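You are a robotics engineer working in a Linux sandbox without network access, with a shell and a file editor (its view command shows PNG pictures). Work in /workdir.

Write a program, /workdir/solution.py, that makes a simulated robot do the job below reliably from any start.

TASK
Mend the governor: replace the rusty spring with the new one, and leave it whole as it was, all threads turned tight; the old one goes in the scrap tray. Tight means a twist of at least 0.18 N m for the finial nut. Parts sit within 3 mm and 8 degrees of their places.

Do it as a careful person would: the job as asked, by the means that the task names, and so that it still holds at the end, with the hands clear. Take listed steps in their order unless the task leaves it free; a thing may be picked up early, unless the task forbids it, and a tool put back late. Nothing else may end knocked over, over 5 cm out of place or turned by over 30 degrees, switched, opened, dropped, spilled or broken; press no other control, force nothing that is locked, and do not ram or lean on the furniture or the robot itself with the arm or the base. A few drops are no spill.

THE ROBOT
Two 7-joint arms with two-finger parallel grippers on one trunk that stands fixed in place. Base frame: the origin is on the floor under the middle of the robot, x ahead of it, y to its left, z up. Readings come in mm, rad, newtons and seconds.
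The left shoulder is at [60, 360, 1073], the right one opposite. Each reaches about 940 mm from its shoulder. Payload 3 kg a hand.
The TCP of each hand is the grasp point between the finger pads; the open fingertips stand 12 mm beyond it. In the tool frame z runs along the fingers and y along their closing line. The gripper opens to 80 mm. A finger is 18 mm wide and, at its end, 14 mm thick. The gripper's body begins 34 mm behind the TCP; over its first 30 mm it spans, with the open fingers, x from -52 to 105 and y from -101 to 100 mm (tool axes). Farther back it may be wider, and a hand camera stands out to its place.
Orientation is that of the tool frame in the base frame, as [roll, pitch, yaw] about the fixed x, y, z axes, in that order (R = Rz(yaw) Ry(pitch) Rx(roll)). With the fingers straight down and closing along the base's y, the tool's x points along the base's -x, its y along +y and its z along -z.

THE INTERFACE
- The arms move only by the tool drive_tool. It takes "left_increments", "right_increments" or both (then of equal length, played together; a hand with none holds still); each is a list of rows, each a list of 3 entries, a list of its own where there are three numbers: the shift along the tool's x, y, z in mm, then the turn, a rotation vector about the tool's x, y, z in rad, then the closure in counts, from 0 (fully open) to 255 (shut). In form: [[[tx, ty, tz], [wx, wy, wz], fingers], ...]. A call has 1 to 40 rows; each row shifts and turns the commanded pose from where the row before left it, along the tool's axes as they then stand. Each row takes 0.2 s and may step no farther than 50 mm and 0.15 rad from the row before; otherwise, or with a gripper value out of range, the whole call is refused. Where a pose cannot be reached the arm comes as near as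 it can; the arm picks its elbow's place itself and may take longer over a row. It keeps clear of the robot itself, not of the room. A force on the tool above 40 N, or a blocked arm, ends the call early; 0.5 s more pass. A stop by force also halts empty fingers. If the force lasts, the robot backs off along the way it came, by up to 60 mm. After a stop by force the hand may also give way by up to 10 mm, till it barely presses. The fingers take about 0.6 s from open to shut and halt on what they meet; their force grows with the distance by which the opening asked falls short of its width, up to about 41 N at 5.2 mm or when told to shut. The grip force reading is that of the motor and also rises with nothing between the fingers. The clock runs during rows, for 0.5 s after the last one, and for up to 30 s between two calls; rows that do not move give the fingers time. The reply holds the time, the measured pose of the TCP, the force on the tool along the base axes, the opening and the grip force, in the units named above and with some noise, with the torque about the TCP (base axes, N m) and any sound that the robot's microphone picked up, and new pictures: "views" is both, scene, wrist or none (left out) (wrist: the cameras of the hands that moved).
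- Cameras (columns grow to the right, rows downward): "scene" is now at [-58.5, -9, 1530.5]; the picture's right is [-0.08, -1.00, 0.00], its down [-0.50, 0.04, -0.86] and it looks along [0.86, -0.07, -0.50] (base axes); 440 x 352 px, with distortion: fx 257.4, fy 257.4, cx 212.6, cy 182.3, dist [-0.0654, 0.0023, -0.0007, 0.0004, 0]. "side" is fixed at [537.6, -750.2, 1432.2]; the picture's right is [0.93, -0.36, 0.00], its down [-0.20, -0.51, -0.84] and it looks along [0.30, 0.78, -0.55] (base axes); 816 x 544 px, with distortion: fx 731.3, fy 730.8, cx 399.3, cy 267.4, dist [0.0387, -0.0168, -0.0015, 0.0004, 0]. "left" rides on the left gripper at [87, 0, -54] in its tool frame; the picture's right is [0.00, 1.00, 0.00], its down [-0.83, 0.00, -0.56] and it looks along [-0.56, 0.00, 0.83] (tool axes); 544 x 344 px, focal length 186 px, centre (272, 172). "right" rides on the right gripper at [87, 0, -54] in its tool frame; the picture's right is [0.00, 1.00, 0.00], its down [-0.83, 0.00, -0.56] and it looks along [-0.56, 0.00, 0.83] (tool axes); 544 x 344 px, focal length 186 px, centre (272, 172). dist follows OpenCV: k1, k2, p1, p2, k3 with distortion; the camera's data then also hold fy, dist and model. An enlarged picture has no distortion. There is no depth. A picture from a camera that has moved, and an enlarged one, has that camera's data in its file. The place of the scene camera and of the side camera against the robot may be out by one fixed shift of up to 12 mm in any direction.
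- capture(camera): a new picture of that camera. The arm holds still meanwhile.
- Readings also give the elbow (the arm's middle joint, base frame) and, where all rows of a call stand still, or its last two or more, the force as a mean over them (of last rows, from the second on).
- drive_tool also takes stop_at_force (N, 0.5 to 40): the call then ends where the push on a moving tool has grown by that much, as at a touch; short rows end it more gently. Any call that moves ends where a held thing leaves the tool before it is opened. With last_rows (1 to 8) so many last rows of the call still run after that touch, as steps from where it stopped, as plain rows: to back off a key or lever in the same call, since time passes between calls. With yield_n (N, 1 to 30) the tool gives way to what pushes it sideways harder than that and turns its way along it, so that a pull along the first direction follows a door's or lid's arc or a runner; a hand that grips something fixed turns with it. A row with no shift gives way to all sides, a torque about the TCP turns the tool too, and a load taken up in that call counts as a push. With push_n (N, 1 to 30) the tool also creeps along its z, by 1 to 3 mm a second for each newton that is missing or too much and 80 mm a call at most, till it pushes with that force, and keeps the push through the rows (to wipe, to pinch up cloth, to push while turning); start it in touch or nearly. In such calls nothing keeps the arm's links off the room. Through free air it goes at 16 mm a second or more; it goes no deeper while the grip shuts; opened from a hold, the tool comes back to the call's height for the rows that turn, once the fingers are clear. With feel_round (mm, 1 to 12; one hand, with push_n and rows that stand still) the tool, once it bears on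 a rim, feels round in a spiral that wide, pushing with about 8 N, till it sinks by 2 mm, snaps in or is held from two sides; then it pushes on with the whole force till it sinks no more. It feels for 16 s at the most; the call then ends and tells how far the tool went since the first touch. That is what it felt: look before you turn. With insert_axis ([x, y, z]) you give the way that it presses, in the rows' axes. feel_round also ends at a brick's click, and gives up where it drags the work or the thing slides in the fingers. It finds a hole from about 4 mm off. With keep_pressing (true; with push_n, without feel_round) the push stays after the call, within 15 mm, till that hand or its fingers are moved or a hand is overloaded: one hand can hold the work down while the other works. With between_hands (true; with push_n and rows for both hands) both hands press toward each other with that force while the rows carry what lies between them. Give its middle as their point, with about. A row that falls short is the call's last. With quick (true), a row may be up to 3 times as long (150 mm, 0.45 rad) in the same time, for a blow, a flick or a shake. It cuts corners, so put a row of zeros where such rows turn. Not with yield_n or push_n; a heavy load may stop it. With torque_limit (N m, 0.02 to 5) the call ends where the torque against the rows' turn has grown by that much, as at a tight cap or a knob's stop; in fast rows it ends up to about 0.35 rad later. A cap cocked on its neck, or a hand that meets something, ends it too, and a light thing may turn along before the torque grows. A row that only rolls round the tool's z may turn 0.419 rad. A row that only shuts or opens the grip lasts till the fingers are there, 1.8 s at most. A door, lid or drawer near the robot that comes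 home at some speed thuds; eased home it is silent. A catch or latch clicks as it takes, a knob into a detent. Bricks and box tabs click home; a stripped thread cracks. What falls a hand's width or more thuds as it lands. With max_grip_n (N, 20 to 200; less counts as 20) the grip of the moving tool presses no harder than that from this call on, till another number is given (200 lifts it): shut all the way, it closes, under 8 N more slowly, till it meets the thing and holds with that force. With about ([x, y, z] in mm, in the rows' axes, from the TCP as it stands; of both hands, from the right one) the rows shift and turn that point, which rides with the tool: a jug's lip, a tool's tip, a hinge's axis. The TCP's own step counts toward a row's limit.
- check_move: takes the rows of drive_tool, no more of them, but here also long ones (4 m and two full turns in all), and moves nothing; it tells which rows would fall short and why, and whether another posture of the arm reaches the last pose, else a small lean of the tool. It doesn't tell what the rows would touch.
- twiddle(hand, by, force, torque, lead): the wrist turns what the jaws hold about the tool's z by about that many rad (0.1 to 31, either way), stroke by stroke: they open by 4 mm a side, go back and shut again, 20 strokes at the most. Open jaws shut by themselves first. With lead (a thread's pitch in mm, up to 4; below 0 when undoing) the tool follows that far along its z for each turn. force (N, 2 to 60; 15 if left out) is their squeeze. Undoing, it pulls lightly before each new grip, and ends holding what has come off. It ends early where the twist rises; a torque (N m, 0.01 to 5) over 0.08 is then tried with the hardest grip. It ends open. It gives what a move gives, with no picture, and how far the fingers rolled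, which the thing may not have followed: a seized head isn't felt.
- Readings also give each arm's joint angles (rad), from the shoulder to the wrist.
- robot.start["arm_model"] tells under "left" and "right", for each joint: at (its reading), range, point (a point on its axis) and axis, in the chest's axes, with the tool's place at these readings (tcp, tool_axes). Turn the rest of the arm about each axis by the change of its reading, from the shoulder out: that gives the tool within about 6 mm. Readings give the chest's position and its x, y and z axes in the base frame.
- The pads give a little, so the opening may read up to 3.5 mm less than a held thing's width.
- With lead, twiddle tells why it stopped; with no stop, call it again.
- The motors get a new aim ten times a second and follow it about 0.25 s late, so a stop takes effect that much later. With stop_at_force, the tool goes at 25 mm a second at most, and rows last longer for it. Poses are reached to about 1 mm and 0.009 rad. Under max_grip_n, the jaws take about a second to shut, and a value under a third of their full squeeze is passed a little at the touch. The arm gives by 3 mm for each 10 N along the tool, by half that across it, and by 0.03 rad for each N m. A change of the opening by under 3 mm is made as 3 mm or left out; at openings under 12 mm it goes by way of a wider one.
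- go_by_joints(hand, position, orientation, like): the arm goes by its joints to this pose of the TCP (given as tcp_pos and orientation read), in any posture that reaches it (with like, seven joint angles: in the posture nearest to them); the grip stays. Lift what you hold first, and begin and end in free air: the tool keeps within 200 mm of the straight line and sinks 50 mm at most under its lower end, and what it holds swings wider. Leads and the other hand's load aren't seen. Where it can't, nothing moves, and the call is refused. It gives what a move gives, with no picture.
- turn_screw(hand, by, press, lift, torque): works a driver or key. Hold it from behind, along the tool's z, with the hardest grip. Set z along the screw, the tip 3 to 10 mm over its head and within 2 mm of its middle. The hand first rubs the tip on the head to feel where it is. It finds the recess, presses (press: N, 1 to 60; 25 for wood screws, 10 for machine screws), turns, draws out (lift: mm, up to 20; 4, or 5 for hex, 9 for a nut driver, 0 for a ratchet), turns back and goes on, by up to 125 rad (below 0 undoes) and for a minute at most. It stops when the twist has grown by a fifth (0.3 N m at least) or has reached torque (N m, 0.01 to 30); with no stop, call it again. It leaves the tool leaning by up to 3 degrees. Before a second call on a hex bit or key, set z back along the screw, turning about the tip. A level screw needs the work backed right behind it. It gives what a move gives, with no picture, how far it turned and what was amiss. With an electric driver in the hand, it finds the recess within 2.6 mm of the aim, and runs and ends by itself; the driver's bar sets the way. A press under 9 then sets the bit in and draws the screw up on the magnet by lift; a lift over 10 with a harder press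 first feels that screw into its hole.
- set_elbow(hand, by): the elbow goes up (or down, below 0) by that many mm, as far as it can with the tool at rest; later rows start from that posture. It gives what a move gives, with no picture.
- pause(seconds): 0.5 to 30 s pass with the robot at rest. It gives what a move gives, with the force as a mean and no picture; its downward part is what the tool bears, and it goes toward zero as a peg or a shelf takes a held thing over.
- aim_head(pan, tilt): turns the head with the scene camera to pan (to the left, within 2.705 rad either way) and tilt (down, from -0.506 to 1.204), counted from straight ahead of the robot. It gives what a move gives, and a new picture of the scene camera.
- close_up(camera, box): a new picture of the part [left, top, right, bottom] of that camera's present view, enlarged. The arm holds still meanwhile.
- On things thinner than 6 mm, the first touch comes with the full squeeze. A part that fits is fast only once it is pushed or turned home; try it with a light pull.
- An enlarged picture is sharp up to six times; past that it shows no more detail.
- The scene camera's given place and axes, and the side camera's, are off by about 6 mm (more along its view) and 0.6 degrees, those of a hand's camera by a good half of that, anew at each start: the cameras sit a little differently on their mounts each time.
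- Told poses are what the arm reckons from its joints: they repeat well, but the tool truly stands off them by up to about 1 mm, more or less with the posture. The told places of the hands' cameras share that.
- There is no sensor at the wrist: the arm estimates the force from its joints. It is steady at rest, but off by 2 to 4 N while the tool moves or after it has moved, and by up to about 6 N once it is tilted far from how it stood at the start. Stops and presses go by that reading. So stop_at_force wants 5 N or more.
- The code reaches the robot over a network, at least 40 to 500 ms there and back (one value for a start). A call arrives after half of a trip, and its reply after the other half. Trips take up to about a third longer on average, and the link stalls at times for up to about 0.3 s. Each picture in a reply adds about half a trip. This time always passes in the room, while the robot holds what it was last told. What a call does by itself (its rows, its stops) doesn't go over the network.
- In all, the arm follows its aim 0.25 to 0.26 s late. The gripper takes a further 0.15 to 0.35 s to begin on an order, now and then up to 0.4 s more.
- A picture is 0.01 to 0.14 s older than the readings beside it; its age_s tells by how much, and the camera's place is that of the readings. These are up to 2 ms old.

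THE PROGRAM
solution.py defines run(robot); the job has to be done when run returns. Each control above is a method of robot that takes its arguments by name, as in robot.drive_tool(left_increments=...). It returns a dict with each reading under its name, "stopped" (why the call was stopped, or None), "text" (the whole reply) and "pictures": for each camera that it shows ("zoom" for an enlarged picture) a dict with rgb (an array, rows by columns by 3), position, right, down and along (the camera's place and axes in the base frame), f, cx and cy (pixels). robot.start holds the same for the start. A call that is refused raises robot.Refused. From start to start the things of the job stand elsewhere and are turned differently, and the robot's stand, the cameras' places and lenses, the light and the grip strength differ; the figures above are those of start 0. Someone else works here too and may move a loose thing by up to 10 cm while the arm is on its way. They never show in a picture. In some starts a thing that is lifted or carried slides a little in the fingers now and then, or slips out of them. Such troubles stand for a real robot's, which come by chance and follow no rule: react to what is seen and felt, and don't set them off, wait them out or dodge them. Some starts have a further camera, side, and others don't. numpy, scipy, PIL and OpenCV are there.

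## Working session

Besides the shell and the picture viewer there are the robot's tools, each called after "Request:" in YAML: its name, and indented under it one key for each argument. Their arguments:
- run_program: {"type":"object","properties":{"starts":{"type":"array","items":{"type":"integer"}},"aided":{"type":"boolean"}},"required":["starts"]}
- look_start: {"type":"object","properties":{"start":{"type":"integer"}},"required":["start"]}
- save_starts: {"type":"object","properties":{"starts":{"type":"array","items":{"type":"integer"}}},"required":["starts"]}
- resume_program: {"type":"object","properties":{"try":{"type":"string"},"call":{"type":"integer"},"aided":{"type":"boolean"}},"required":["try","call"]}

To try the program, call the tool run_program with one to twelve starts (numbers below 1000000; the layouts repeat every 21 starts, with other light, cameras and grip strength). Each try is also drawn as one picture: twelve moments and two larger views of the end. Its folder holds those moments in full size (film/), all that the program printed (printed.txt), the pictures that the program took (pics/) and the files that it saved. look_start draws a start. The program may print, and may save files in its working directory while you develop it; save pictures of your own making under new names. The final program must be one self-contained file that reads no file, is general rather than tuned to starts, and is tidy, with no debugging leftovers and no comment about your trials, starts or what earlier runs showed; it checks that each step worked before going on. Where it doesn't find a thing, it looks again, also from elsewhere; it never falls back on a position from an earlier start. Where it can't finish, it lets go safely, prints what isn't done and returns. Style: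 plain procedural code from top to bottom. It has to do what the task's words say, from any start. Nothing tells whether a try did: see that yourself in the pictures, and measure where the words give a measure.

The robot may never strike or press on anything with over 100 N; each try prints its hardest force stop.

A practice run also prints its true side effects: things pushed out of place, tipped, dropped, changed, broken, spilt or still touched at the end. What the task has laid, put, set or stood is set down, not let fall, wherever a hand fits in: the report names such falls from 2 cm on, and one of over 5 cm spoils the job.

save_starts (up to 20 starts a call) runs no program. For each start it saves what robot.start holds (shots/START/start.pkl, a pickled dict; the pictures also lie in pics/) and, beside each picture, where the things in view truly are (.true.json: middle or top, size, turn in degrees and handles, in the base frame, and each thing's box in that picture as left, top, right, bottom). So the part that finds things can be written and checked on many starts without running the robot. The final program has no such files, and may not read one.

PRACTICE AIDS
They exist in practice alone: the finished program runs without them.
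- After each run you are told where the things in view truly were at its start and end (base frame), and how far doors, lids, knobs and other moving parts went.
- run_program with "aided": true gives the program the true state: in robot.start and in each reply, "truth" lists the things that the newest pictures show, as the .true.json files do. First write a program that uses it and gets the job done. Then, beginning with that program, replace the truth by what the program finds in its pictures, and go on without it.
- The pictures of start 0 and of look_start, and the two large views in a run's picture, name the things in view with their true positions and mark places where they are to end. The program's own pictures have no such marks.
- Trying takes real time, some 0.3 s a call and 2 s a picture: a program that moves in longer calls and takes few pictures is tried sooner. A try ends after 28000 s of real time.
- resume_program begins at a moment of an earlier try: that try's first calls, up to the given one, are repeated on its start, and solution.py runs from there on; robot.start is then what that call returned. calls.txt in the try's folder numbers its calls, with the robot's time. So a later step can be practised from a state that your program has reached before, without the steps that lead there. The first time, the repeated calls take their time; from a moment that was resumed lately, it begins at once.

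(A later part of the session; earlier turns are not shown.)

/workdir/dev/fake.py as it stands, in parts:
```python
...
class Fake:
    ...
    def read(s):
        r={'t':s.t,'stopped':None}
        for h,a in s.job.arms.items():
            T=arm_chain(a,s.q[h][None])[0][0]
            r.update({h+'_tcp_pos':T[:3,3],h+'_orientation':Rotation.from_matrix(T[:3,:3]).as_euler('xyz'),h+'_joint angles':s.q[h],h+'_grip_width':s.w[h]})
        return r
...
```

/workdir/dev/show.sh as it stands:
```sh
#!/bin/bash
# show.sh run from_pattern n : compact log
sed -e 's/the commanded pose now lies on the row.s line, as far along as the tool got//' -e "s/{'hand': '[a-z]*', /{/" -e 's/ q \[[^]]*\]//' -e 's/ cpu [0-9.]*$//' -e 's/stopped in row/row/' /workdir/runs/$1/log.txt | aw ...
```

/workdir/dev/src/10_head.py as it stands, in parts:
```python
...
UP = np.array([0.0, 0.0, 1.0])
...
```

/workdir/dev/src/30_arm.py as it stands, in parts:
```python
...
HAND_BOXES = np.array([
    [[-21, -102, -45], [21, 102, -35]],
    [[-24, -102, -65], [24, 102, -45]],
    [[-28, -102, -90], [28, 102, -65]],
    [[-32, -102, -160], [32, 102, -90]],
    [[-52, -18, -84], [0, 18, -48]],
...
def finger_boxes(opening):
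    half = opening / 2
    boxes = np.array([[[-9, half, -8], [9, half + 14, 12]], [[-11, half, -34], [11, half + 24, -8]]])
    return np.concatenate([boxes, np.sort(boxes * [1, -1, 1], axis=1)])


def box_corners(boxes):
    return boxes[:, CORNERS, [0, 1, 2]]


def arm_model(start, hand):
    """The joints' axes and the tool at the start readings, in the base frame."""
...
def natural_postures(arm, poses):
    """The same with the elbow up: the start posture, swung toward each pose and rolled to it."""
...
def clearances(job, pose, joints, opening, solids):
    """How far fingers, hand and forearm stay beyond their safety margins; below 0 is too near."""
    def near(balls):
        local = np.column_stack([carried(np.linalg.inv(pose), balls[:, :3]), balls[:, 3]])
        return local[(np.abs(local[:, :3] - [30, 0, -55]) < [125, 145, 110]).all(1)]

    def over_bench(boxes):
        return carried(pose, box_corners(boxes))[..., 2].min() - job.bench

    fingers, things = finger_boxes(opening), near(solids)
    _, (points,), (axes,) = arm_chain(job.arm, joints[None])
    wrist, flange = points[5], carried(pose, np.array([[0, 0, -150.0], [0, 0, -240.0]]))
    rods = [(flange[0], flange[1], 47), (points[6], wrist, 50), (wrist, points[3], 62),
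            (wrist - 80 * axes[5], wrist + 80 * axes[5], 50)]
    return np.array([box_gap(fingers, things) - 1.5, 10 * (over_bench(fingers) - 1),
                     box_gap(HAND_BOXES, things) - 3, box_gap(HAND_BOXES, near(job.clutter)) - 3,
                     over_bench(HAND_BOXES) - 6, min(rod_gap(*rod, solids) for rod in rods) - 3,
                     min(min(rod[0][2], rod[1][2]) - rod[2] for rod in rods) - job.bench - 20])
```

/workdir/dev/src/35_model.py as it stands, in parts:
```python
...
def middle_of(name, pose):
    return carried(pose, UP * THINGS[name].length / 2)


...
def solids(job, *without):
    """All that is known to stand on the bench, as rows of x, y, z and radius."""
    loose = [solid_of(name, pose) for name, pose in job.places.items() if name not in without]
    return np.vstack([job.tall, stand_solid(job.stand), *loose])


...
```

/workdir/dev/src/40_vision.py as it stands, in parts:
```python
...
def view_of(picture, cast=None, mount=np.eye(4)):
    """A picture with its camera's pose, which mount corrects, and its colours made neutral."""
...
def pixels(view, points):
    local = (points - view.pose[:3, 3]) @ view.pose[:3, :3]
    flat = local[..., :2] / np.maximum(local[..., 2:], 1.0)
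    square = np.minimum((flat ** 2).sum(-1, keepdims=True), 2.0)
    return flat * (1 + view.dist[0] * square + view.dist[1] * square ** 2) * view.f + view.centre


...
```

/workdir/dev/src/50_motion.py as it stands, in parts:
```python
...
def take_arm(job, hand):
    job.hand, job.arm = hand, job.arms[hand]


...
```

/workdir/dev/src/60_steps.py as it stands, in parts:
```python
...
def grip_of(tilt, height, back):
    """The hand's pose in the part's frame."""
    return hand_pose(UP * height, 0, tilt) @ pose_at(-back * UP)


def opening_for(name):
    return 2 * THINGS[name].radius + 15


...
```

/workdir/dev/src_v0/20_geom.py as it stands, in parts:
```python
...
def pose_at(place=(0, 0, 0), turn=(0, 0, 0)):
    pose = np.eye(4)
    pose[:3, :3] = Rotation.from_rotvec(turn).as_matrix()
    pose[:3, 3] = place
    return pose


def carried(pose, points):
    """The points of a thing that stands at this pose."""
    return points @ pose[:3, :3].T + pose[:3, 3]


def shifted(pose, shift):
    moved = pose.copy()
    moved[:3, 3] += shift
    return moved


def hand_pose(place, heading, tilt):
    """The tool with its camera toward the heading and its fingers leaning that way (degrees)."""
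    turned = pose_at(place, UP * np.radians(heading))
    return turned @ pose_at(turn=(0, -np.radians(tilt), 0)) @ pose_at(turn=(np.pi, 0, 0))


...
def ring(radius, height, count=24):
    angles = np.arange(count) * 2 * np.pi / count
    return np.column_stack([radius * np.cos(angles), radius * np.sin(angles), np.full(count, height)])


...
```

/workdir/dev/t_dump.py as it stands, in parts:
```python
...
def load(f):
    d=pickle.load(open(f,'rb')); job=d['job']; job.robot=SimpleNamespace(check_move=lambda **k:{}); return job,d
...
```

View /workdir/v/a.png

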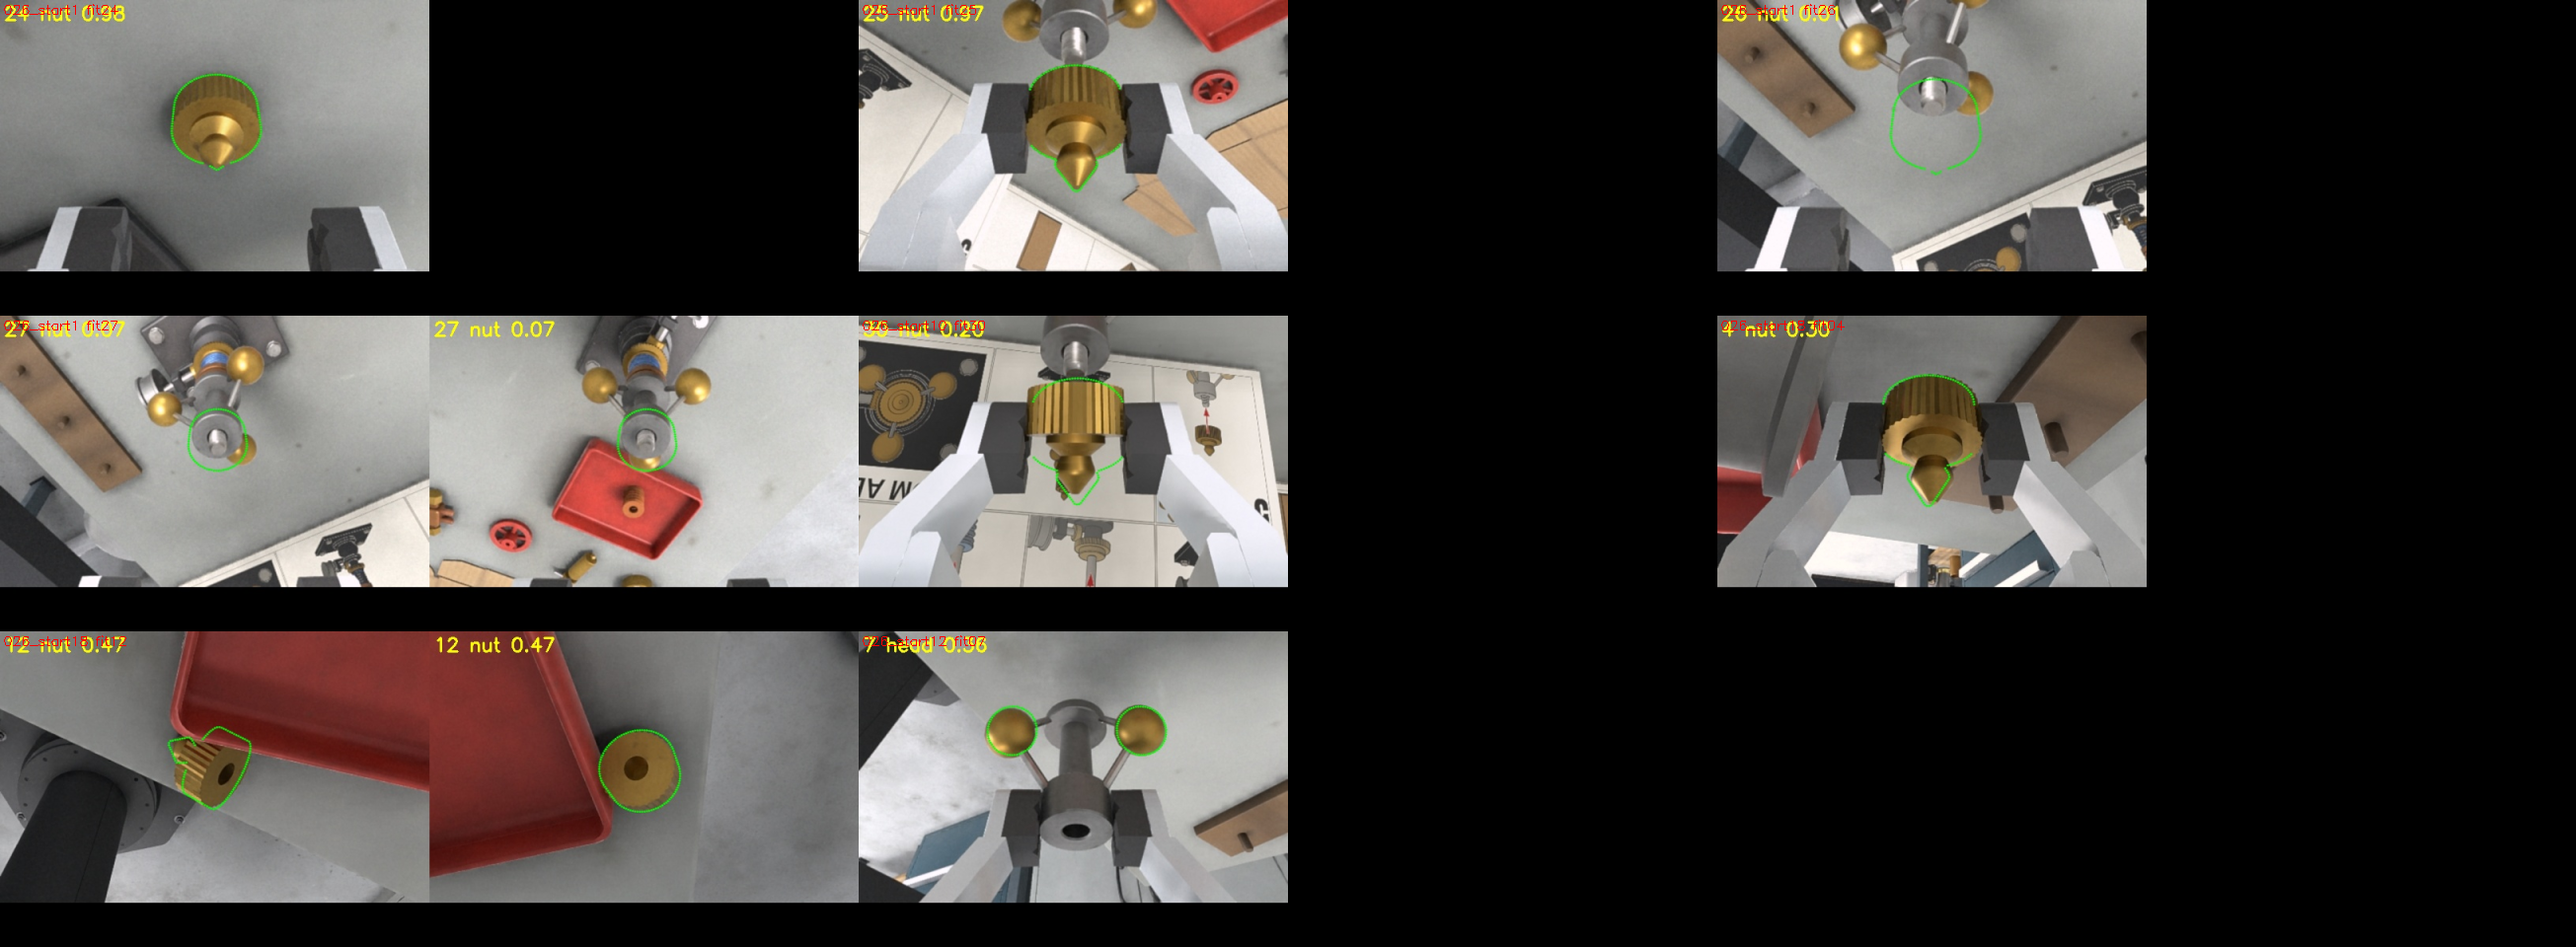

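```bash
cd /workdir && cat > solution.py <<'E'
import numpy as np
def run(robot):
    def show(tag, r):
        z = robot.close_up(camera="left", box=[222, 150, 322, 214])
        tr = z["truth"]; tr = tr["things"] if isinstance(tr, dict) else tr
        n = [t for t in tr if t["name"] == "finial nut"]
        print(tag, r["t"], r["left_tcp_pos"], r["left_grip_width"], r["left_contact_force"], round(r["left_joint angles"][6], 2), r.get("stopped"), r.get("fingers rolled"), "thud" in r.get("text", ""), [(t.get("centre"), t.get("tilt"), t.get("yaw")) for t in n])
    show("start", robot.start)
    print(robot.start.keys())
    for k in range(4):
        show("tw", robot.twiddle(hand="left", by=1.5, force=22, lead=1.25, torque=0.25))
E
python -c "
import pickle; d=pickle.load(open('shots/1/start.pkl','rb')); print(d['arm_model']['left']['range'], d['arm_model']['right']['range'])"; dev/show.sh 026_start1 222 222 300;  grep "#222" runs/026_start1/log.txt
```

```text
[[-2.86234, 2.86234], [-1.72788, 1.72788], [-2.86234, 2.86234], [0.10472, 3.03687], [-2.86234, 2.86234], [-0.57596, 3.12414], [-3.64774, 2.07694]] [[-2.86234, 2.86234], [-1.72788, 1.72788], [-2.86234, 2.86234], [0.10472, 3.03687], [-2.86234, 2.86234], [-0.57596, 3.12414], [-3.64774, 2.07694]]
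 503.8 #222        = carry goal [494.9 -99.2 911.7] tcp [495.5 -99.8 949.4] tilt 1 head 140 w 26.0
 503.8 #222      lower
 503.8 #222        = carry goal [494.9 -99.2 911.7] tcp [495.5 -99.8 949.4] tilt 1 head 140 q [ 0.52  0.42  0.32  1.84 -0.16  0.93  0.21] w 26.0 cpu 0.2
 503.8 #222      lower
```

Request:
resume_program:
  try: "026_start1"
  call: 223
  aided: true

```text
start 1: the program ran to its end; ended at 550 s after 9 calls; force stops 0; side effects: none; picture: runs/027_start1/film.png
truly, at the start (base frame, mm): spring middle [498.0, 6.0, 754.0], turned -159.0 degrees; governor sleeve middle [495.0, -100.0, 850.0], turned -180.0 degrees; three-ball governor head middle [495.0, -105.0, 886.0], turned -180.0 degrees; finial nut middle [495.0, -100.0, 925.0], turned -180.0 degrees; rusty spring middle [495.0, -100.0, 826.0], turned -180.0 degrees; scrap tray top [645.0, -35.0, 744.0], turned -180.0 degrees; leaflet middle [488.0, -432.0, 873.0], turned -178.0 degrees; scrap tray middle [645.0, -35.0, 752.0], turned -180.0 degrees
truly, at the end (base frame, mm): spring middle [495.0, -100.0, 826.0], turned -167.0 degrees; governor sleeve middle [495.0, -100.0, 850.0], turned -31.0 degrees; three-ball governor head middle [495.0, -105.0, 886.0], turned 179.0 degrees; finial nut middle [495.0, -100.0, 932.0], turned -170.0 degrees; rusty spring middle [636.0, -32.0, 758.0], turned -4.0 degrees; scrap tray top [645.0, -35.0, 744.0], turned 180.0 degrees; peg board middle [340.0, -65.0, 750.0], turned -180.0 degrees; scrap tray middle [645.0, -35.0, 752.0], turned 180.0 degrees; red handwheel middle [760.0, -125.0, 749.0], turned -180.0 degrees; steam whistle middle [764.0, -41.0, 749.0], turned 170.0 degrees; leaflet middle [488.0, -432.0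, 873.0], turned -178.0 degrees; bronze injector middle [764.0, -204.0, 749.0], turned -168.0 degrees; pressure gauge middle [764.0, 50.0, 749.0], turned -172.0 degrees; brown card box right side middle [852.0, -70.0, 741.0], turned to 0.0 degrees (shut 90.0, open 0.0); brown card box right back ear middle [852.0, -158.0, 741.0], turned to 0.0 degrees (shut 90.0, open 0.0); brown card box right front ear middle [852.0, 20.0, 741.0], turned to -0.0 degrees (shut 90.0, open 0.0)
truly, parts that move: brown card box right side turns from 90 (shut) to 0 (open) degrees: 0 at the start, 0 to 0 on the way, 0 at the end; brown card box right back ear turns from 90 (shut) to 0 (open) degrees: 0 at the start, 0 to 0 on the way, 0 at the end; brown card box right front ear turns from 90 (shut) to 0 (open) degrees: -0 at the start, -0 to -0 on the way, -0 at the end; brown card box right lid wing turns from 90 (shut) to 0 (open) degrees: 0 at the start, 0 to 0 on the way, 0 at the end
start 505.6 [494.9, -100.1, 932.1] 26.0 [0.9, 0.5, -5.0] 0.22 stopped in row 4 (left hand): the force on the tool changed by as much as was asked; the commanded pose now lies on the row's line, as far along as the tool got None False [([495.0, -100.0, 933.0], 0, 173.0)]
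dict_keys(['stopped', 'text', 't', 'left_tcp_pos', 'left_orientation', 'left_contact_force', 'left_moment', 'left_grip_width', 'left_grip_force', 'left_joint angles', 'left_elbow', 'right_tcp_pos', 'right_orientation', 'right_contact_force', 'right_moment', 'right_grip_width', 'right_grip_force', 'right_joint angles', 'right_elbow', "left joints allow a turn about the tool's z of", 'chest position', 'chest axes', 'head pan, tilt', 'stopped in row 4 (left hand)', 'truth', 'pictures', 'arm_model'])
tw 512.7 [495.5, -98.7, 934.6] 41.0 [0.9, 0.5, -1.0] -1.19 None 1.501 False [([495.0, -100.0, 932.0], 0, 87.0)]
tw 520.8 [496.3, -100.8, 934.3] 41.0 [1.1, 2.8, -0.5] -2.58 None 1.501 False [([495.0, -100.0, 932.0], 0, 1.0)]
tw 535.2 [495.2, -100.4, 934.6] 40.9 [1.4, 1.1, -1.3] -2.99 None 1.501 False [([495.0, -100.0, 932.0], 0, -85.0)]
tw 549.5 [495.0, -100.3, 934.6] 40.4 [-0.5, 3.0, -0.3] -3.4 None 1.501 False [([495.0, -100.0, 932.0], 0, -170.0)]
```

```bash
cd /workdir && python - <<'E'
s=open('solution.py').read()
s=s[:s.index('    print(robot.start.keys())')]+'''    print(robot.start["left joints allow a turn about the tool's z of"])
    for by in (1.9, 2.1, 0.5, 2.0):
        show("tw", robot.twiddle(hand="left", by=by, force=22, lead=1.25, torque=0.25))
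'''
s=s.replace('(1.9, 2.1, 0.5, 2.0)','(4.0, 0.3, 2.0)').replace('[222, 150, 322, 214]','[222, 120, 322, 184]')
open('solution.py','w').write(s)
E
grep -n "twiddle" runs/026_start1/log.txt | cut -c1-250 | head
```

```text
11: 120.4 # 54        > twiddle {'hand': 'left', 'by': -12.5, 'force': 22, 'lead': -1.25} tcp [495.1 -99.8 928.6] w 41.0 F [0.9 1.5 0.2] | fingers rolled: -12.497 strokes: 6 
12: 185.3 # 56        > twiddle {'hand': 'left', 'by': -12.5, 'force': 22, 'lead': -1.25} tcp [495.  -99.9 930.8] w 41.0 F [ 0.5  1.7 -0.4] | fingers rolled: -12.497 strokes: 6 
13: 249.9 # 58        > twiddle {'hand': 'left', 'by': -12.5, 'force': 22, 'lead': -1.25} tcp [494.7 -99.5 933.6] w 41.0 F [ 1.   0.8 -1. ] | fingers rolled: -12.497 strokes: 6 
14: 260.1 # 60        > twiddle {'hand': 'left', 'by': -12.5, 'force': 22, 'lead': -1.25} tcp [495.2 -99.9 938. ] w 26.2 F [ 0.5  1.5 -2.5] | fingers rolled: -2.443 strokes: 2 stopped: it has come off its thread and is still held 
119: 528.5 #224          > twiddle {'hand': 'left', 'by': 12.5, 'force': 22, 'lead': 1.25, 'torque': 0.25} tcp [ 495.2 -101.5  932.7] w 7.4 F [-0.6  0.9 -1. ] | heard: thud fingers rolled: 4.014 strokes: 2 stopped: the grip shut on nothing 
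```

Request:
resume_program:
  try: "026_start1"
  call: 223
  aided: true

```text
start 1: the program ran to its end; ended at 550 s after 7 calls; force stops 0; side effects: none; picture: runs/028_start1/film.png
truly, at the start (base frame, mm): spring middle [498.0, 6.0, 754.0], turned -159.0 degrees; governor sleeve middle [495.0, -100.0, 850.0], turned -180.0 degrees; three-ball governor head middle [495.0, -105.0, 886.0], turned -180.0 degrees; finial nut middle [495.0, -100.0, 925.0], turned -180.0 degrees; rusty spring middle [495.0, -100.0, 826.0], turned -180.0 degrees; scrap tray top [645.0, -35.0, 744.0], turned -180.0 degrees; leaflet middle [488.0, -432.0, 873.0], turned -178.0 degrees; scrap tray middle [645.0, -35.0, 752.0], turned -180.0 degrees
truly, at the end (base frame, mm): spring middle [495.0, -100.0, 826.0], turned -167.0 degrees; governor sleeve middle [495.0, -100.0, 850.0], turned -31.0 degrees; three-ball governor head middle [495.0, -105.0, 886.0], turned 179.0 degrees; finial nut middle [495.0, -100.0, 932.0], turned 177.0 degrees; rusty spring middle [636.0, -32.0, 758.0], turned -4.0 degrees; scrap tray top [645.0, -35.0, 744.0], turned 180.0 degrees; peg board middle [340.0, -65.0, 750.0], turned -180.0 degrees; scrap tray middle [645.0, -35.0, 752.0], turned 180.0 degrees; red handwheel middle [760.0, -125.0, 749.0], turned -180.0 degrees; steam whistle middle [764.0, -41.0, 749.0], turned 170.0 degrees; leaflet middle [488.0, -432.0, 873.0], turned -178.0 degrees; bronze injector middle [764.0, -204.0, 749.0], turned -168.0 degrees; pressure gauge middle [764.0, 50.0, 749.0], turned -172.0 degrees; brown card box right side middle [852.0, -70.0, 741.0], turned to 0.0 degrees (shut 90.0, open 0.0); brown card box right back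 ear middle [852.0, -158.0, 741.0], turned to 0.0 degrees (shut 90.0, open 0.0); brown card box right front ear middle [852.0, 20.0, 741.0], turned to -0.0 degrees (shut 90.0, open 0.0)
truly, parts that move: brown card box right side turns from 90 (shut) to 0 (open) degrees: 0 at the start, 0 to 0 on the way, 0 at the end; brown card box right back ear turns from 90 (shut) to 0 (open) degrees: 0 at the start, 0 to 0 on the way, 0 at the end; brown card box right front ear turns from 90 (shut) to 0 (open) degrees: -0 at the start, -0 to -0 on the way, -0 at the end
start 505.6 [494.9, -100.1, 932.1] 26.0 [0.9, 0.5, -5.0] 0.22 stopped in row 4 (left hand): the force on the tool changed by as much as was asked; the commanded pose now lies on the row's line, as far along as the tool got None False [([495.0, -100.0, 933.0], 0, 173.0)]
[4.363, -1.92]
tw 514.5 [495.8, -100.4, 934.7] 41.0 [0.3, 1.3, -0.7] -3.49 None 3.997 False [([495.0, -100.0, 932.0], 0, -52.0)]
tw 527.4 [494.8, -99.9, 934.8] 41.0 [0.9, 0.0, -0.9] -2.79 None 0.297 False [([495.0, -100.0, 932.0], 0, -69.0)]
tw 550.0 [494.9, -100.0, 934.5] 41.2 [1.1, 1.6, -1.6] -2.69 None 2.007 False [([495.0, -100.0, 932.0], 0, 177.0)]
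```

```bash
cd /workdir && python - <<'E'
s=open('solution.py').read()
s=s[:s.index('    show("start"')]+'''    show("tw", robot.twiddle(hand="left", by=12.5, force=22, lead=1.25, torque=0.25))
'''
open('solution.py','w').write(s)
E
```

```text
(no output)
```

Request:
resume_program:
  try: "026_start1"
  call: 223
  aided: true

```text
start 1: the program ran to its end; ended at 547 s after 2 calls; force stops 0; side effects: none; picture: runs/029_start1/film.png
truly, at the start (base frame, mm): spring middle [498.0, 6.0, 754.0], turned -159.0 degrees; governor sleeve middle [495.0, -100.0, 850.0], turned -180.0 degrees; three-ball governor head middle [495.0, -105.0, 886.0], turned -180.0 degrees; finial nut middle [495.0, -100.0, 925.0], turned -180.0 degrees; rusty spring middle [495.0, -100.0, 826.0], turned -180.0 degrees; scrap tray top [645.0, -35.0, 744.0], turned -180.0 degrees; leaflet middle [488.0, -432.0, 873.0], turned -178.0 degrees; scrap tray middle [645.0, -35.0, 752.0], turned -180.0 degrees
truly, at the end (base frame, mm): spring middle [495.0, -100.0, 826.0], turned -167.0 degrees; governor sleeve middle [495.0, -100.0, 850.0], turned -31.0 degrees; three-ball governor head middle [495.0, -105.0, 886.0], turned 179.0 degrees; finial nut middle [495.0, -100.0, 931.0], turned 176.0 degrees; rusty spring middle [636.0, -32.0, 758.0], turned -4.0 degrees; scrap tray top [645.0, -35.0, 744.0], turned 180.0 degrees; peg board middle [340.0, -65.0, 750.0], turned -180.0 degrees; scrap tray middle [645.0, -35.0, 752.0], turned 180.0 degrees; red handwheel middle [760.0, -125.0, 749.0], turned -180.0 degrees; steam whistle middle [764.0, -41.0, 749.0], turned 170.0 degrees; leaflet middle [488.0, -432.0, 873.0], turned -178.0 degrees; bronze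 injector middle [764.0, -204.0, 749.0], turned -168.0 degrees; pressure gauge middle [764.0, 50.0, 749.0], turned -172.0 degrees; brown card box right side middle [852.0, -70.0, 741.0], turned to 0.0 degrees (shut 90.0, open 0.0); brown card box right back ear middle [852.0, -158.0, 741.0], turned to 0.0 degrees (shut 90.0, open 0.0); brown card box right front ear middle [852.0, 20.0, 741.0], turned to -0.0 degrees (shut 90.0, open 0.0)
truly, parts that move: brown card box right side turns from 90 (shut) to 0 (open) degrees: 0 at the start, 0 to 0 on the way, 0 at the end; brown card box right back ear turns from 90 (shut) to 0 (open) degrees: 0 at the start, 0 to 0 on the way, 0 at the end; brown card box right front ear turns from 90 (shut) to 0 (open) degrees: -0 at the start, -0 to -0 on the way, -0 at the end
tw 546.8 [495.3, -100.5, 932.9] 41.0 [1.9, 1.0, -1.1] -2.65 None 12.497 False [([495.0, -100.0, 931.0], 0, 176.0)]
```

```bash
cd /workdir && echo == 6; grep -n "bring" runs/026_start6/log.txt | tail -2;  dev/show.sh 026_start6 160 215 190; echo == 3; dev/show.sh 026_start3 30 75 190; echo == 0; grep -n "stopped\|failed" runs/026_start0/log.txt | grep -v touch | cut -c1-330; dev/show.sh 026_start0 125 140 200
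```

```text
== 6
61: 413.1 #133  bring new spring spindle
79: 464.5 #157  bring sleeve spindle
 470.9 #162        fit17 sleeve found 0.00 mid [610.7 123.  750.3] tilt 0.3 moved [-0. -0. -0.] | err [-53.3 -20.    0.3] true tilt 0 yaw -21.0
 470.9 #162      = pick held None tcp [626.6 151.5 790.6] tilt 48 head -120 w 40.9
 470.9 #162    find sleeve
 500.0 #181        fit18 sleeve found 0.22 mid [ 811.9 -154.9  752.8] tilt 90.0 moved [ 5.8  0.7 -1.1] | err [ 147.9 -297.9    2.8] true tilt 0 yaw -21.0
 500.0 #181        fit19 sleeve found 0.21 mid [ 811.5 -154.9  753.6] tilt 90.0 moved [-0.5 -0.   0. ] | err [ 147.5 -297.9    3.6] true tilt 0 yaw -21.0
 505.8 #185        > set_elbow {'by': 16.39316481396031} tcp [662.2 137.9 845.3] w 40.9 F [ 0.1 -0.3  1. ] |  [ 270.  229. 1287.]
 510.2 #188        fit20 sleeve found 0.92 mid [664.8 141.9 749.1] tilt 0.0 moved [ 2.7  3.4 -4.8] | err [ 0.8 -1.1 -0.9] true tilt 0 yaw -21.0
 510.2 #188        fit21 sleeve found 0.48 mid [664.6 142.4 750.8] tilt 0.0 moved [-0.2  0.6  0. ] | err [ 0.6 -0.6  0.8] true tilt 0 yaw -21.0
 523.5 #196        fit22 sleeve found 0.18 mid [387.2 -94.2 763.7] tilt 90.0 moved [ 1.  10.4  9.9] | err [-276.8 -237.2   13.7] true tilt 0 yaw -21.0
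 550.9 #214        fit23 sleeve found 0.22 mid [ 811.4 -154.7  753.1] tilt 90.0 moved [ 5.2  0.8 -0.7] | err [ 147.4 -297.7    3.1] true tilt 0 yaw -21.0
 550.9 #214        fit24 sleeve found 0.19 mid [ 811.2 -154.7  753.6] tilt 90.0 moved [-0.2 -0.   0. ] | err [ 147.2 -297.7    3.6] true tilt 0 yaw -21.0
== 3
  38.2 # 32    = survey left stand [ 545.7 -101.1  740.8] yaw 179.9 mount [ 0.4  0.8 -0.1]
  38.2 # 32  find tray
  51.0 # 38      fit1 tray found 0.75 mid [552.1  22.3 751.1] tilt 0.0 moved [-2.6  0.4 -4.1] | err [ 1.1 -0.7 -0.9] true tilt 0 yaw 48.0
  51.0 # 38      fit2 tray found 0.74 mid [552.6  22.6 752.3] tilt 0.0 moved [0.5 0.3 0. ] | err [ 1.6 -0.4  0.3] true tilt 0 yaw 48.0
  51.0 # 38  find new spring
  76.1 # 48      fit3 new spring found 0.62 mid [ 607.2 -162.1  750.5] tilt 90.0 moved [-1.6  2.  -6.8] | err [ 1.2 -1.1 -0.5] true tilt 90 yaw 32.0
  76.1 # 48      fit4 new spring found 0.51 mid [ 607.  -161.9  751.6] tilt 90.0 moved [-0.2  0.2  0. ] | err [ 1.  -0.9  0.6] true tilt 90 yaw 32.0
 114.1 # 70      fit5 new spring found 0.63 mid [ 607.1 -162.2  750.3] tilt 90.0 moved [-1.6  2.  -7. ] | err [ 1.1 -1.2 -0.7] true tilt 90 yaw 32.0
 114.1 # 70      fit6 new spring found 0.51 mid [ 606.8 -162.   751.6] tilt 90.0 moved [-0.3  0.2  0. ] | err [ 0.8 -1.   0.6] true tilt 90 yaw 32.0
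== 0
15: 287.2 # 61        > twiddle {'hand': 'right', 'by': -12.5, 'force': 22, 'lead': -1.25} tcp [ 800.3 -155.   938.8] w 26.1 F [ 1.8 -0.2 -3.8] | fingers rolled: -4.712 strokes: 3 stopped: it has come off its thread and is still held 
33: 334.3 # 86          > drive_tool {'stop_at_force': 6} tcp [ 673.6 -137.8  792.5] w 23.2 F [ 1.2 -0.2 -3. ] | stops so far: 1, the hardest at 40 N stopped in row 6 (right hand): the force on the tool passed its limit at 40 N (the readings are from after the stop) 
 405.7 #125          = carry goal [735.4  -8.6 746.5] tcp [735.4  -3.  798.6] tilt 36 head 90 w 21.1
 405.7 #125        lower
 408.2 #126            > drive_tool {'stop_at_force': 6} tcp [735.9  -3.7 770.3] w 21.1 F [-1.1 -1.5 -2.3] | stops so far: 1, the hardest at 40 N row 6 (right hand): touch;  
 408.2 #126          = lower 1.1
 411.3 #129          fit13 rusty spring found 0.79 mid [736.1 -13.6 760.8] tilt 13.8 moved [ 0.2 -7.1  0. ] | err [ 0.1 -2.6  2.8] true tilt 0 yaw 11.0
 411.3 #129  bring new spring spindle
 411.3 #129    pick new spring 0
```

```bash
cd /workdir && cat > dev/t_hand.py <<'E'
exec(open('dev/off.py').read())
ims=[]
for s,cam,hand in ((0,'side','right'),(0,'side','left'),(4,'side','right'),(0,'scene','right')):
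    d=pickle.load(open(f'shots/{s}/start.pkl','rb')); v=view_of(d['pictures'][cam]); arm=arm_model(d,hand)
    T=pose_at(d[hand+'_tcp_pos'],Rotation.from_euler('xyz',d[hand+'_orientation']).as_rotvec())
    c=pixels(v,carried(T,np.array([20,0,-110.]))); k=3 if cam=='side' else 5; R=int(300/k)
    M=np.array([[k,0,300-k*c[0]],[0,k,300-k*c[1]]]); im=cv2.warpAffine(np.ascontiguousarray(d['pictures'][cam]['rgb'][:,:,::-1]),M,(600,600),flags=cv2.INTER_CUBIC)
    P=lambda p:(pixels(v,carried(T,p))-c)*k+300
    for b in box_corners(HAND_BOXES): cv2.polylines(im,[cv2.convexHull(np.int32(P(b)))],True,(0,200,0),1)
    for z in (-103,-150,-210): cv2.polylines(im,[np.int32(P(ring(47,z)))],True,(0,0,255),1)
    ims.append(im)
cv2.imwrite('v/a.png',np.vstack([np.hstack(ims[:2]),np.hstack(ims[2:])]))
E
python dev/t_hand.py
```

```text
(no output)
```

View /workdir/v/a.png

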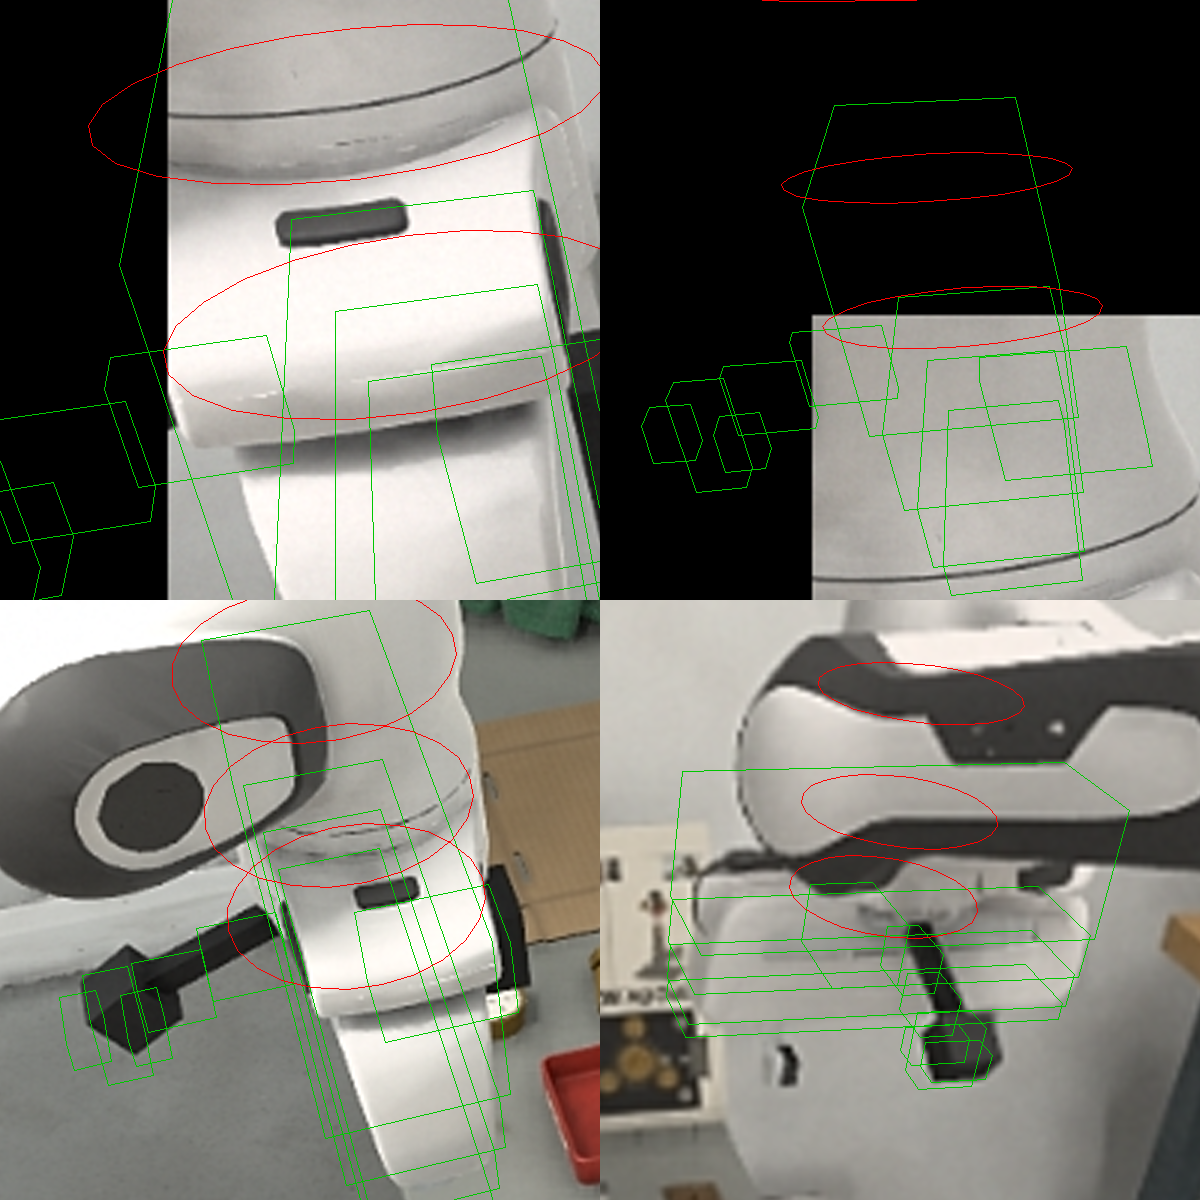

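```bash
cd /workdir && sed -i 's/\[\[-32, -102, -160\], \[32, 102, -90\]\]/[[-32, -102, -120], [32, 102, -90]]/' dev/src/30_arm.py && sed -i 's/np.array(\[\[0, 0, -150.0\], \[0, 0, -240.0\]\])/np.array([[0, 0, -130.0], [0, 0, -240.0]])/' dev/src/30_arm.py && cat > dev/t_search.py <<'E'
exec(open('dev/t_dump.py').read().split("if __name__")[0])
job,d=load(glob.glob(sys.argv[1]+'/dump*fail.pkl')[0]); name='new spring'; take_arm(job,job.main)
P=job.places[name]; print(P[:3,3],P[:3,2],job.stand[:3,3])
poses=[P@pose_at(turn=UP*np.radians(a)) for a in range(0,360,5)]; poses+=[p@pose_at(UP*27,(np.pi,0,0)) for p in poses]
things=solids(job,name); things=np.vstack([things-[0,0,h,0] for h in range(0,121,15)]); things=things[things[:,2]>job.bench]; things=things[np.linalg.norm(things[:,:2]-P[:2,3],axis=1)<220]
for skew in (0,10,-10,20,-20,30,-30,90):
    C=[(p@grip_of(th,h,b)@pose_at(turn=UP*np.radians(skew)),th,h,b) for p in poses for th in range(60,121,5) for h in (8,13.5,19) for b in (7,)]
    C=[c for c in C if c[0][2,2]<-np.cos(np.radians(35)) and c[0][0,2]>0.1]
    H=np.array([c[0] for c in C]); j,room=natural_postures(job.arm,H); out=[]
    for c,q,r in zip(C,j,room):
        if r>0.02:
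            g=clearances(job,c[0],q,opening_for(name),things); out.append((g.min(),r,c[1:],g.round(1),c[0][:3,2].round(2)))
    out.sort(key=lambda o:-o[0]); print('skew',skew,len(C),len(out),sum(o[0]>0 for o in out))
    for o in out[:2]: print('   ',o)
E
time python dev/t_search.py runs/026_start0
```

```text
[ 853.3  -129.07  750.74] [1.   0.03 0.  ] [ 800.51 -155.48  739.94]
skew 0 342 224 0
    (np.float64(-28.590753716605377), np.float64(0.060199101006236766), (105, 8, 7), array([ 11.6, -28.6,  -7. ,  15.6,  21.7, -22.3,  42.6]), array([ 0.26, -0.16, -0.95]))
    (np.float64(-28.590753716605377), np.float64(0.05927223747934335), (75, 19, 7), array([ 11.6, -28.6,  -7. ,  15.6,  21.7, -22. ,  42.6]), array([ 0.26, -0.16, -0.95]))
skew 10 342 224 0
    (np.float64(-22.012095986331097), np.float64(0.05887941703329019), (75, 19, 7), array([ 10.2, -15.8,  -7. ,  21. ,  25.9, -22. ,  42.6]), array([ 0.26, -0.16, -0.95]))
    (np.float64(-22.219197783728), np.float64(0.061138618725692984), (105, 8, 7), array([ 10.2, -15.8,  -7. ,  21. ,  25.9, -22.2,  42.6]), array([ 0.26, -0.16, -0.95]))
skew -10 342 224 0
    (np.float64(-31.866495057638314), np.float64(0.3699487182219357), (70, 19, 7), array([  8.1, -24.5,  -7. ,   5.8,  22.6, -31.9,  41. ]), array([ 0.34, -0.07, -0.94]))
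    (np.float64(-32.306292669087874), np.float64(0.18189882482544178), (75, 19, 7), array([  8.4, -13.8,  -3.7,  10.3,  26.9, -32.3,  43.8]), array([ 0.26, -0.08, -0.96]))
skew 20 342 224 0
    (np.float64(-17.840854866307154), np.float64(0.4792466055287629), (120, 8, 7), array([  1.5, -17.8, -13. ,   5.8,  20.6, -14.9,  30.3]), array([ 0.51, -0.21, -0.84]))
    (np.float64(-17.840854866307154), np.float64(0.4311934503040555), (120, 13.5, 7), array([  6.7, -17.8, -13. ,   5.7,  20.6, -16.5,  30.3]), array([ 0.51, -0.21, -0.84]))
skew -20 342 224 0
    (np.float64(-32.30896647608796), np.float64(0.18215825349150222), (75, 19, 7), array([  4.1, -24.2,  -2.2,   6.4,  23.4, -32.3,  43.7]), array([ 0.26, -0.08, -0.96]))
    (np.float64(-32.904992806969574), np.float64(0.0371240354098375), (75, 13.5, 7), array([  9. , -24.2,  -3.7,   6.5,  23.4, -32.9,  43.7]), array([ 0.26, -0.08, -0.96]))
skew 30 342 224 0
    (np.float64(-13.29644381203758), np.float64(0.23647950389233835), (70, 19, 7), array([ -0.4,  -3.8, -13. ,   6. ,  16.5, -13.3,  37.9]), array([ 0.35, -0.23, -0.91]))
    (np.float64(-13.523853084004664), np.float64(0.2374030698334561), (110, 8, 7), array([ -0.4,  -3.8, -13. ,  16.8,  28.2, -13.5,  37.9]), array([ 0.35, -0.23, -0.91]))
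skew -30 342 224 0
    (np.float64(-32.313541310175836), np.float64(0.18241744989153647), (75, 19, 7), array([ -0.9, -32.3,  -7. ,   3.8,  20.6, -32.3,  43.7]), array([ 0.26, -0.08, -0.96]))
    (np.float64(-32.91042677085107), np.float64(0.03767718630082645), (75, 13.5, 7), array([  3.7, -32.3,  -7. ,   3.9,  20.6, -32.9,  43.7]), array([ 0.26, -0.08, -0.96]))
skew 90 342 224 0
    (np.float64(-31.758461126016755), np.float64(0.0694517162576232), (100, 13.5, 7), array([ -5.1, -31.8,  -9.6,   4.4,  19.8, -31.5,  39.8]), array([ 0.16,  0.34, -0.93]))
    (np.float64(-32.09658433125107), np.float64(0.05749374577301186), (80, 13.5, 7), array([ -5.1, -31.8,  -9.6,   4.4,  19.8, -32.1,  39.8]), array([ 0.16,  0.34, -0.93]))
real	0m6.433s
user	0m6.482s
sys	0m0.144s
```

```bash
cd /workdir && cat > dev/t_search2.py <<'E'
exec(open('dev/t_dump.py').read().split("if __name__")[0])
job,d=load(glob.glob(sys.argv[1]+'/dump*fail.pkl')[0]); name='new spring'; take_arm(job,job.main)
P=job.places[name]; M=middle_of(name,P)
things=solids(job,name); things=things[np.linalg.norm(things[:,:2]-P[:2,3],axis=1)<260]
for opening in (36,0):
  for off in ((0,0,0),(9,0,0),(-9,0,0),(0,18,0),(0,-18,0)):
    if opening and off[1]: continue
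    C=[]
    for lean in range(10,61,5):
        for b in range(-90,121,10):
            for hd in range(0,360,10):
                T=pose_at(M+off,np.radians(lean)*np.array([np.sin(np.radians(b)),-np.cos(np.radians(b)),0]))@hand_pose((0,0,0),hd,0)
                low=carried(T,box_corners(finger_boxes(opening)))[...,2].min()-job.bench; T=shifted(T,UP*(1.5-low))
                tips=carried(T,np.array([[0,opening/2,12],[0,-opening/2,12]]))[:,2].max()-job.bench
                if tips<14 and carried(T,box_corners(HAND_BOXES))[...,2].min()>job.bench+6: C.append((T,lean,b,hd,round(tips)))
    H=np.array([c[0] for c in C]); j,room=natural_postures(job.arm,H); out=[]
    for c,q,r in zip(C,j,room):
        if r>0.02:
            g=clearances(job,c[0],q,opening,things); out.append((round(g.min(),1),round(r,2),c[1:],g.round(1),c[0][:3,1].round(2)))
    out.sort(key=lambda o:-o[0]); print(opening,off,len(C),len(out),sum(o[0]>0 for o in out))
    for o in out[:3]: print('   ',*o)
E
time python dev/t_search2.py runs/026_start0
```

```text
36 (0, 0, 0) 2244 526 0
    -11.7 0.24 (40, 70, 60, 13) [  0.    5.   -9.    2.1  15.8 -11.7  26.6] [ 0.88 -0.46 -0.11]
    -11.9 0.23 (45, -40, 310, 14) [  2.7   5.  -11.9  -3.8   9.7   7.7  20.9] [-0.73 -0.68 -0.12]
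    -13.0 0.05 (30, -40, 130, 10) [  1.3   5.  -13.   -7.5   8.1  -4.2  35.7] [0.75 0.66 0.09]
36 (9, 0, 0) 2244 322 0
    -8.0 0.07 (40, 70, 60, 13) [ 7.3  5.  -8.   2.  15.8 -7.7 26.6] [ 0.88 -0.46 -0.11]
    -10.3 0.13 (45, 70, 60, 14) [  7.8   5.   -8.   -3.5   9.7 -10.3  20.9] [ 0.88 -0.45 -0.12]
    -11.0 0.05 (40, 70, 70, 7) [  4.7   5.  -11.   -1.9  13.8  -7.5  23.1] [ 0.94 -0.34  0.  ]
36 (-9, 0, 0) 2244 679 0
    -8.0 0.33 (45, -40, 310, 14) [-4.6  5.  -8.  -2.7  9.7  6.9 20.9] [-0.73 -0.68 -0.12]
    -8.7 0.16 (25, -40, 120, 12) [-5.5  5.  -8.   4.1 20.6 -8.7 41.2] [0.84 0.52 0.14]
    -9.0 0.1 (40, 80, 70, 13) [-6.6  5.  -9.   2.9 15.8 -7.4 26.6] [ 0.95 -0.3  -0.11]
0 (0, 0, 0) 4004 1244 0
    -7.0 0.05 (30, -40, 0, 9) [18.4  5.  -7.  15.2  3.3 -4.7 36.5] [-0.07 -0.94  0.32]
    -7.0 0.05 (30, -40, 170, 9) [19.8  5.  -7.   9.6  9.  -4.5 35.9] [ 0.22  0.94 -0.25]
    -7.0 0.05 (30, -40, 180, 9) [18.4  5.  -7.   9.   3.3 -4.5 36.4] [ 0.07  0.94 -0.32]
0 (9, 0, 0) 4004 870 0
    -8.0 0.06 (40, 70, 60, 9) [15.4  5.  -8.   0.  13.8 -7.7 24.5] [ 0.88 -0.46 -0.11]
    -9.0 0.28 (40, -30, 350, 10) [24.4  5.  -9.   2.2  4.9 -7.8 25.8] [-0.24 -0.94  0.22]
    -11.0 0.05 (40, 70, 70, 7) [ 12.9   5.  -11.   -1.9  13.8  -7.5  23.1] [ 0.94 -0.34  0.  ]
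0 (-9, 0, 0) 4004 1543 0
    -5.8 0.07 (25, -40, 90, 8) [ 0.2  5.  -5.8 -0.1  6.3 -5.5 40. ] [0.95 0.05 0.32]
    -7.0 0.23 (30, -40, 0, 9) [11.   5.  -7.   9.8  3.3 -4.1 36.5] [-0.07 -0.94  0.32]
    -7.0 0.23 (30, -40, 180, 9) [11.   5.  -7.   9.8  3.3 -3.9 36.4] [ 0.07  0.94 -0.32]
0 (0, 18, 0) 4004 943 0
    -3.3 0.03 (25, -30, 90, 9) [ 8.   5.   1.8 -3.3  3.4  3.4 40.1] [0.93 0.04 0.37]
    -3.3 0.03 (25, -30, 100, 8) [ 8.2  5.  -1.7 -3.3  6.3  2.  40. ] [0.92 0.21 0.32]
    -3.4 0.02 (25, -20, 80, 8) [ 5.6  5.  -2.1 -3.4  0.6 -1.  39.5] [ 0.9  -0.14  0.42]
0 (0, -18, 0) 4004 1481 0
    -7.2 0.08 (25, 70, 30, 8) [14.4  5.  -7.2 20.5 10.3 -7.  39.7] [ 0.52 -0.81 -0.27]
    -7.5 0.06 (30, 70, 30, 9) [15.2  5.  -7.5 16.2  3.3 -0.7 36.4] [ 0.53 -0.79 -0.32]
    -8.0 0.16 (30, 70, 60, 7) [12.1  5.  -8.  13.5 22.7 -6.6 34.1] [ 0.87 -0.48 -0.09]
real	0m17.713s
user	0m17.809s
sys	0m0.084s
```

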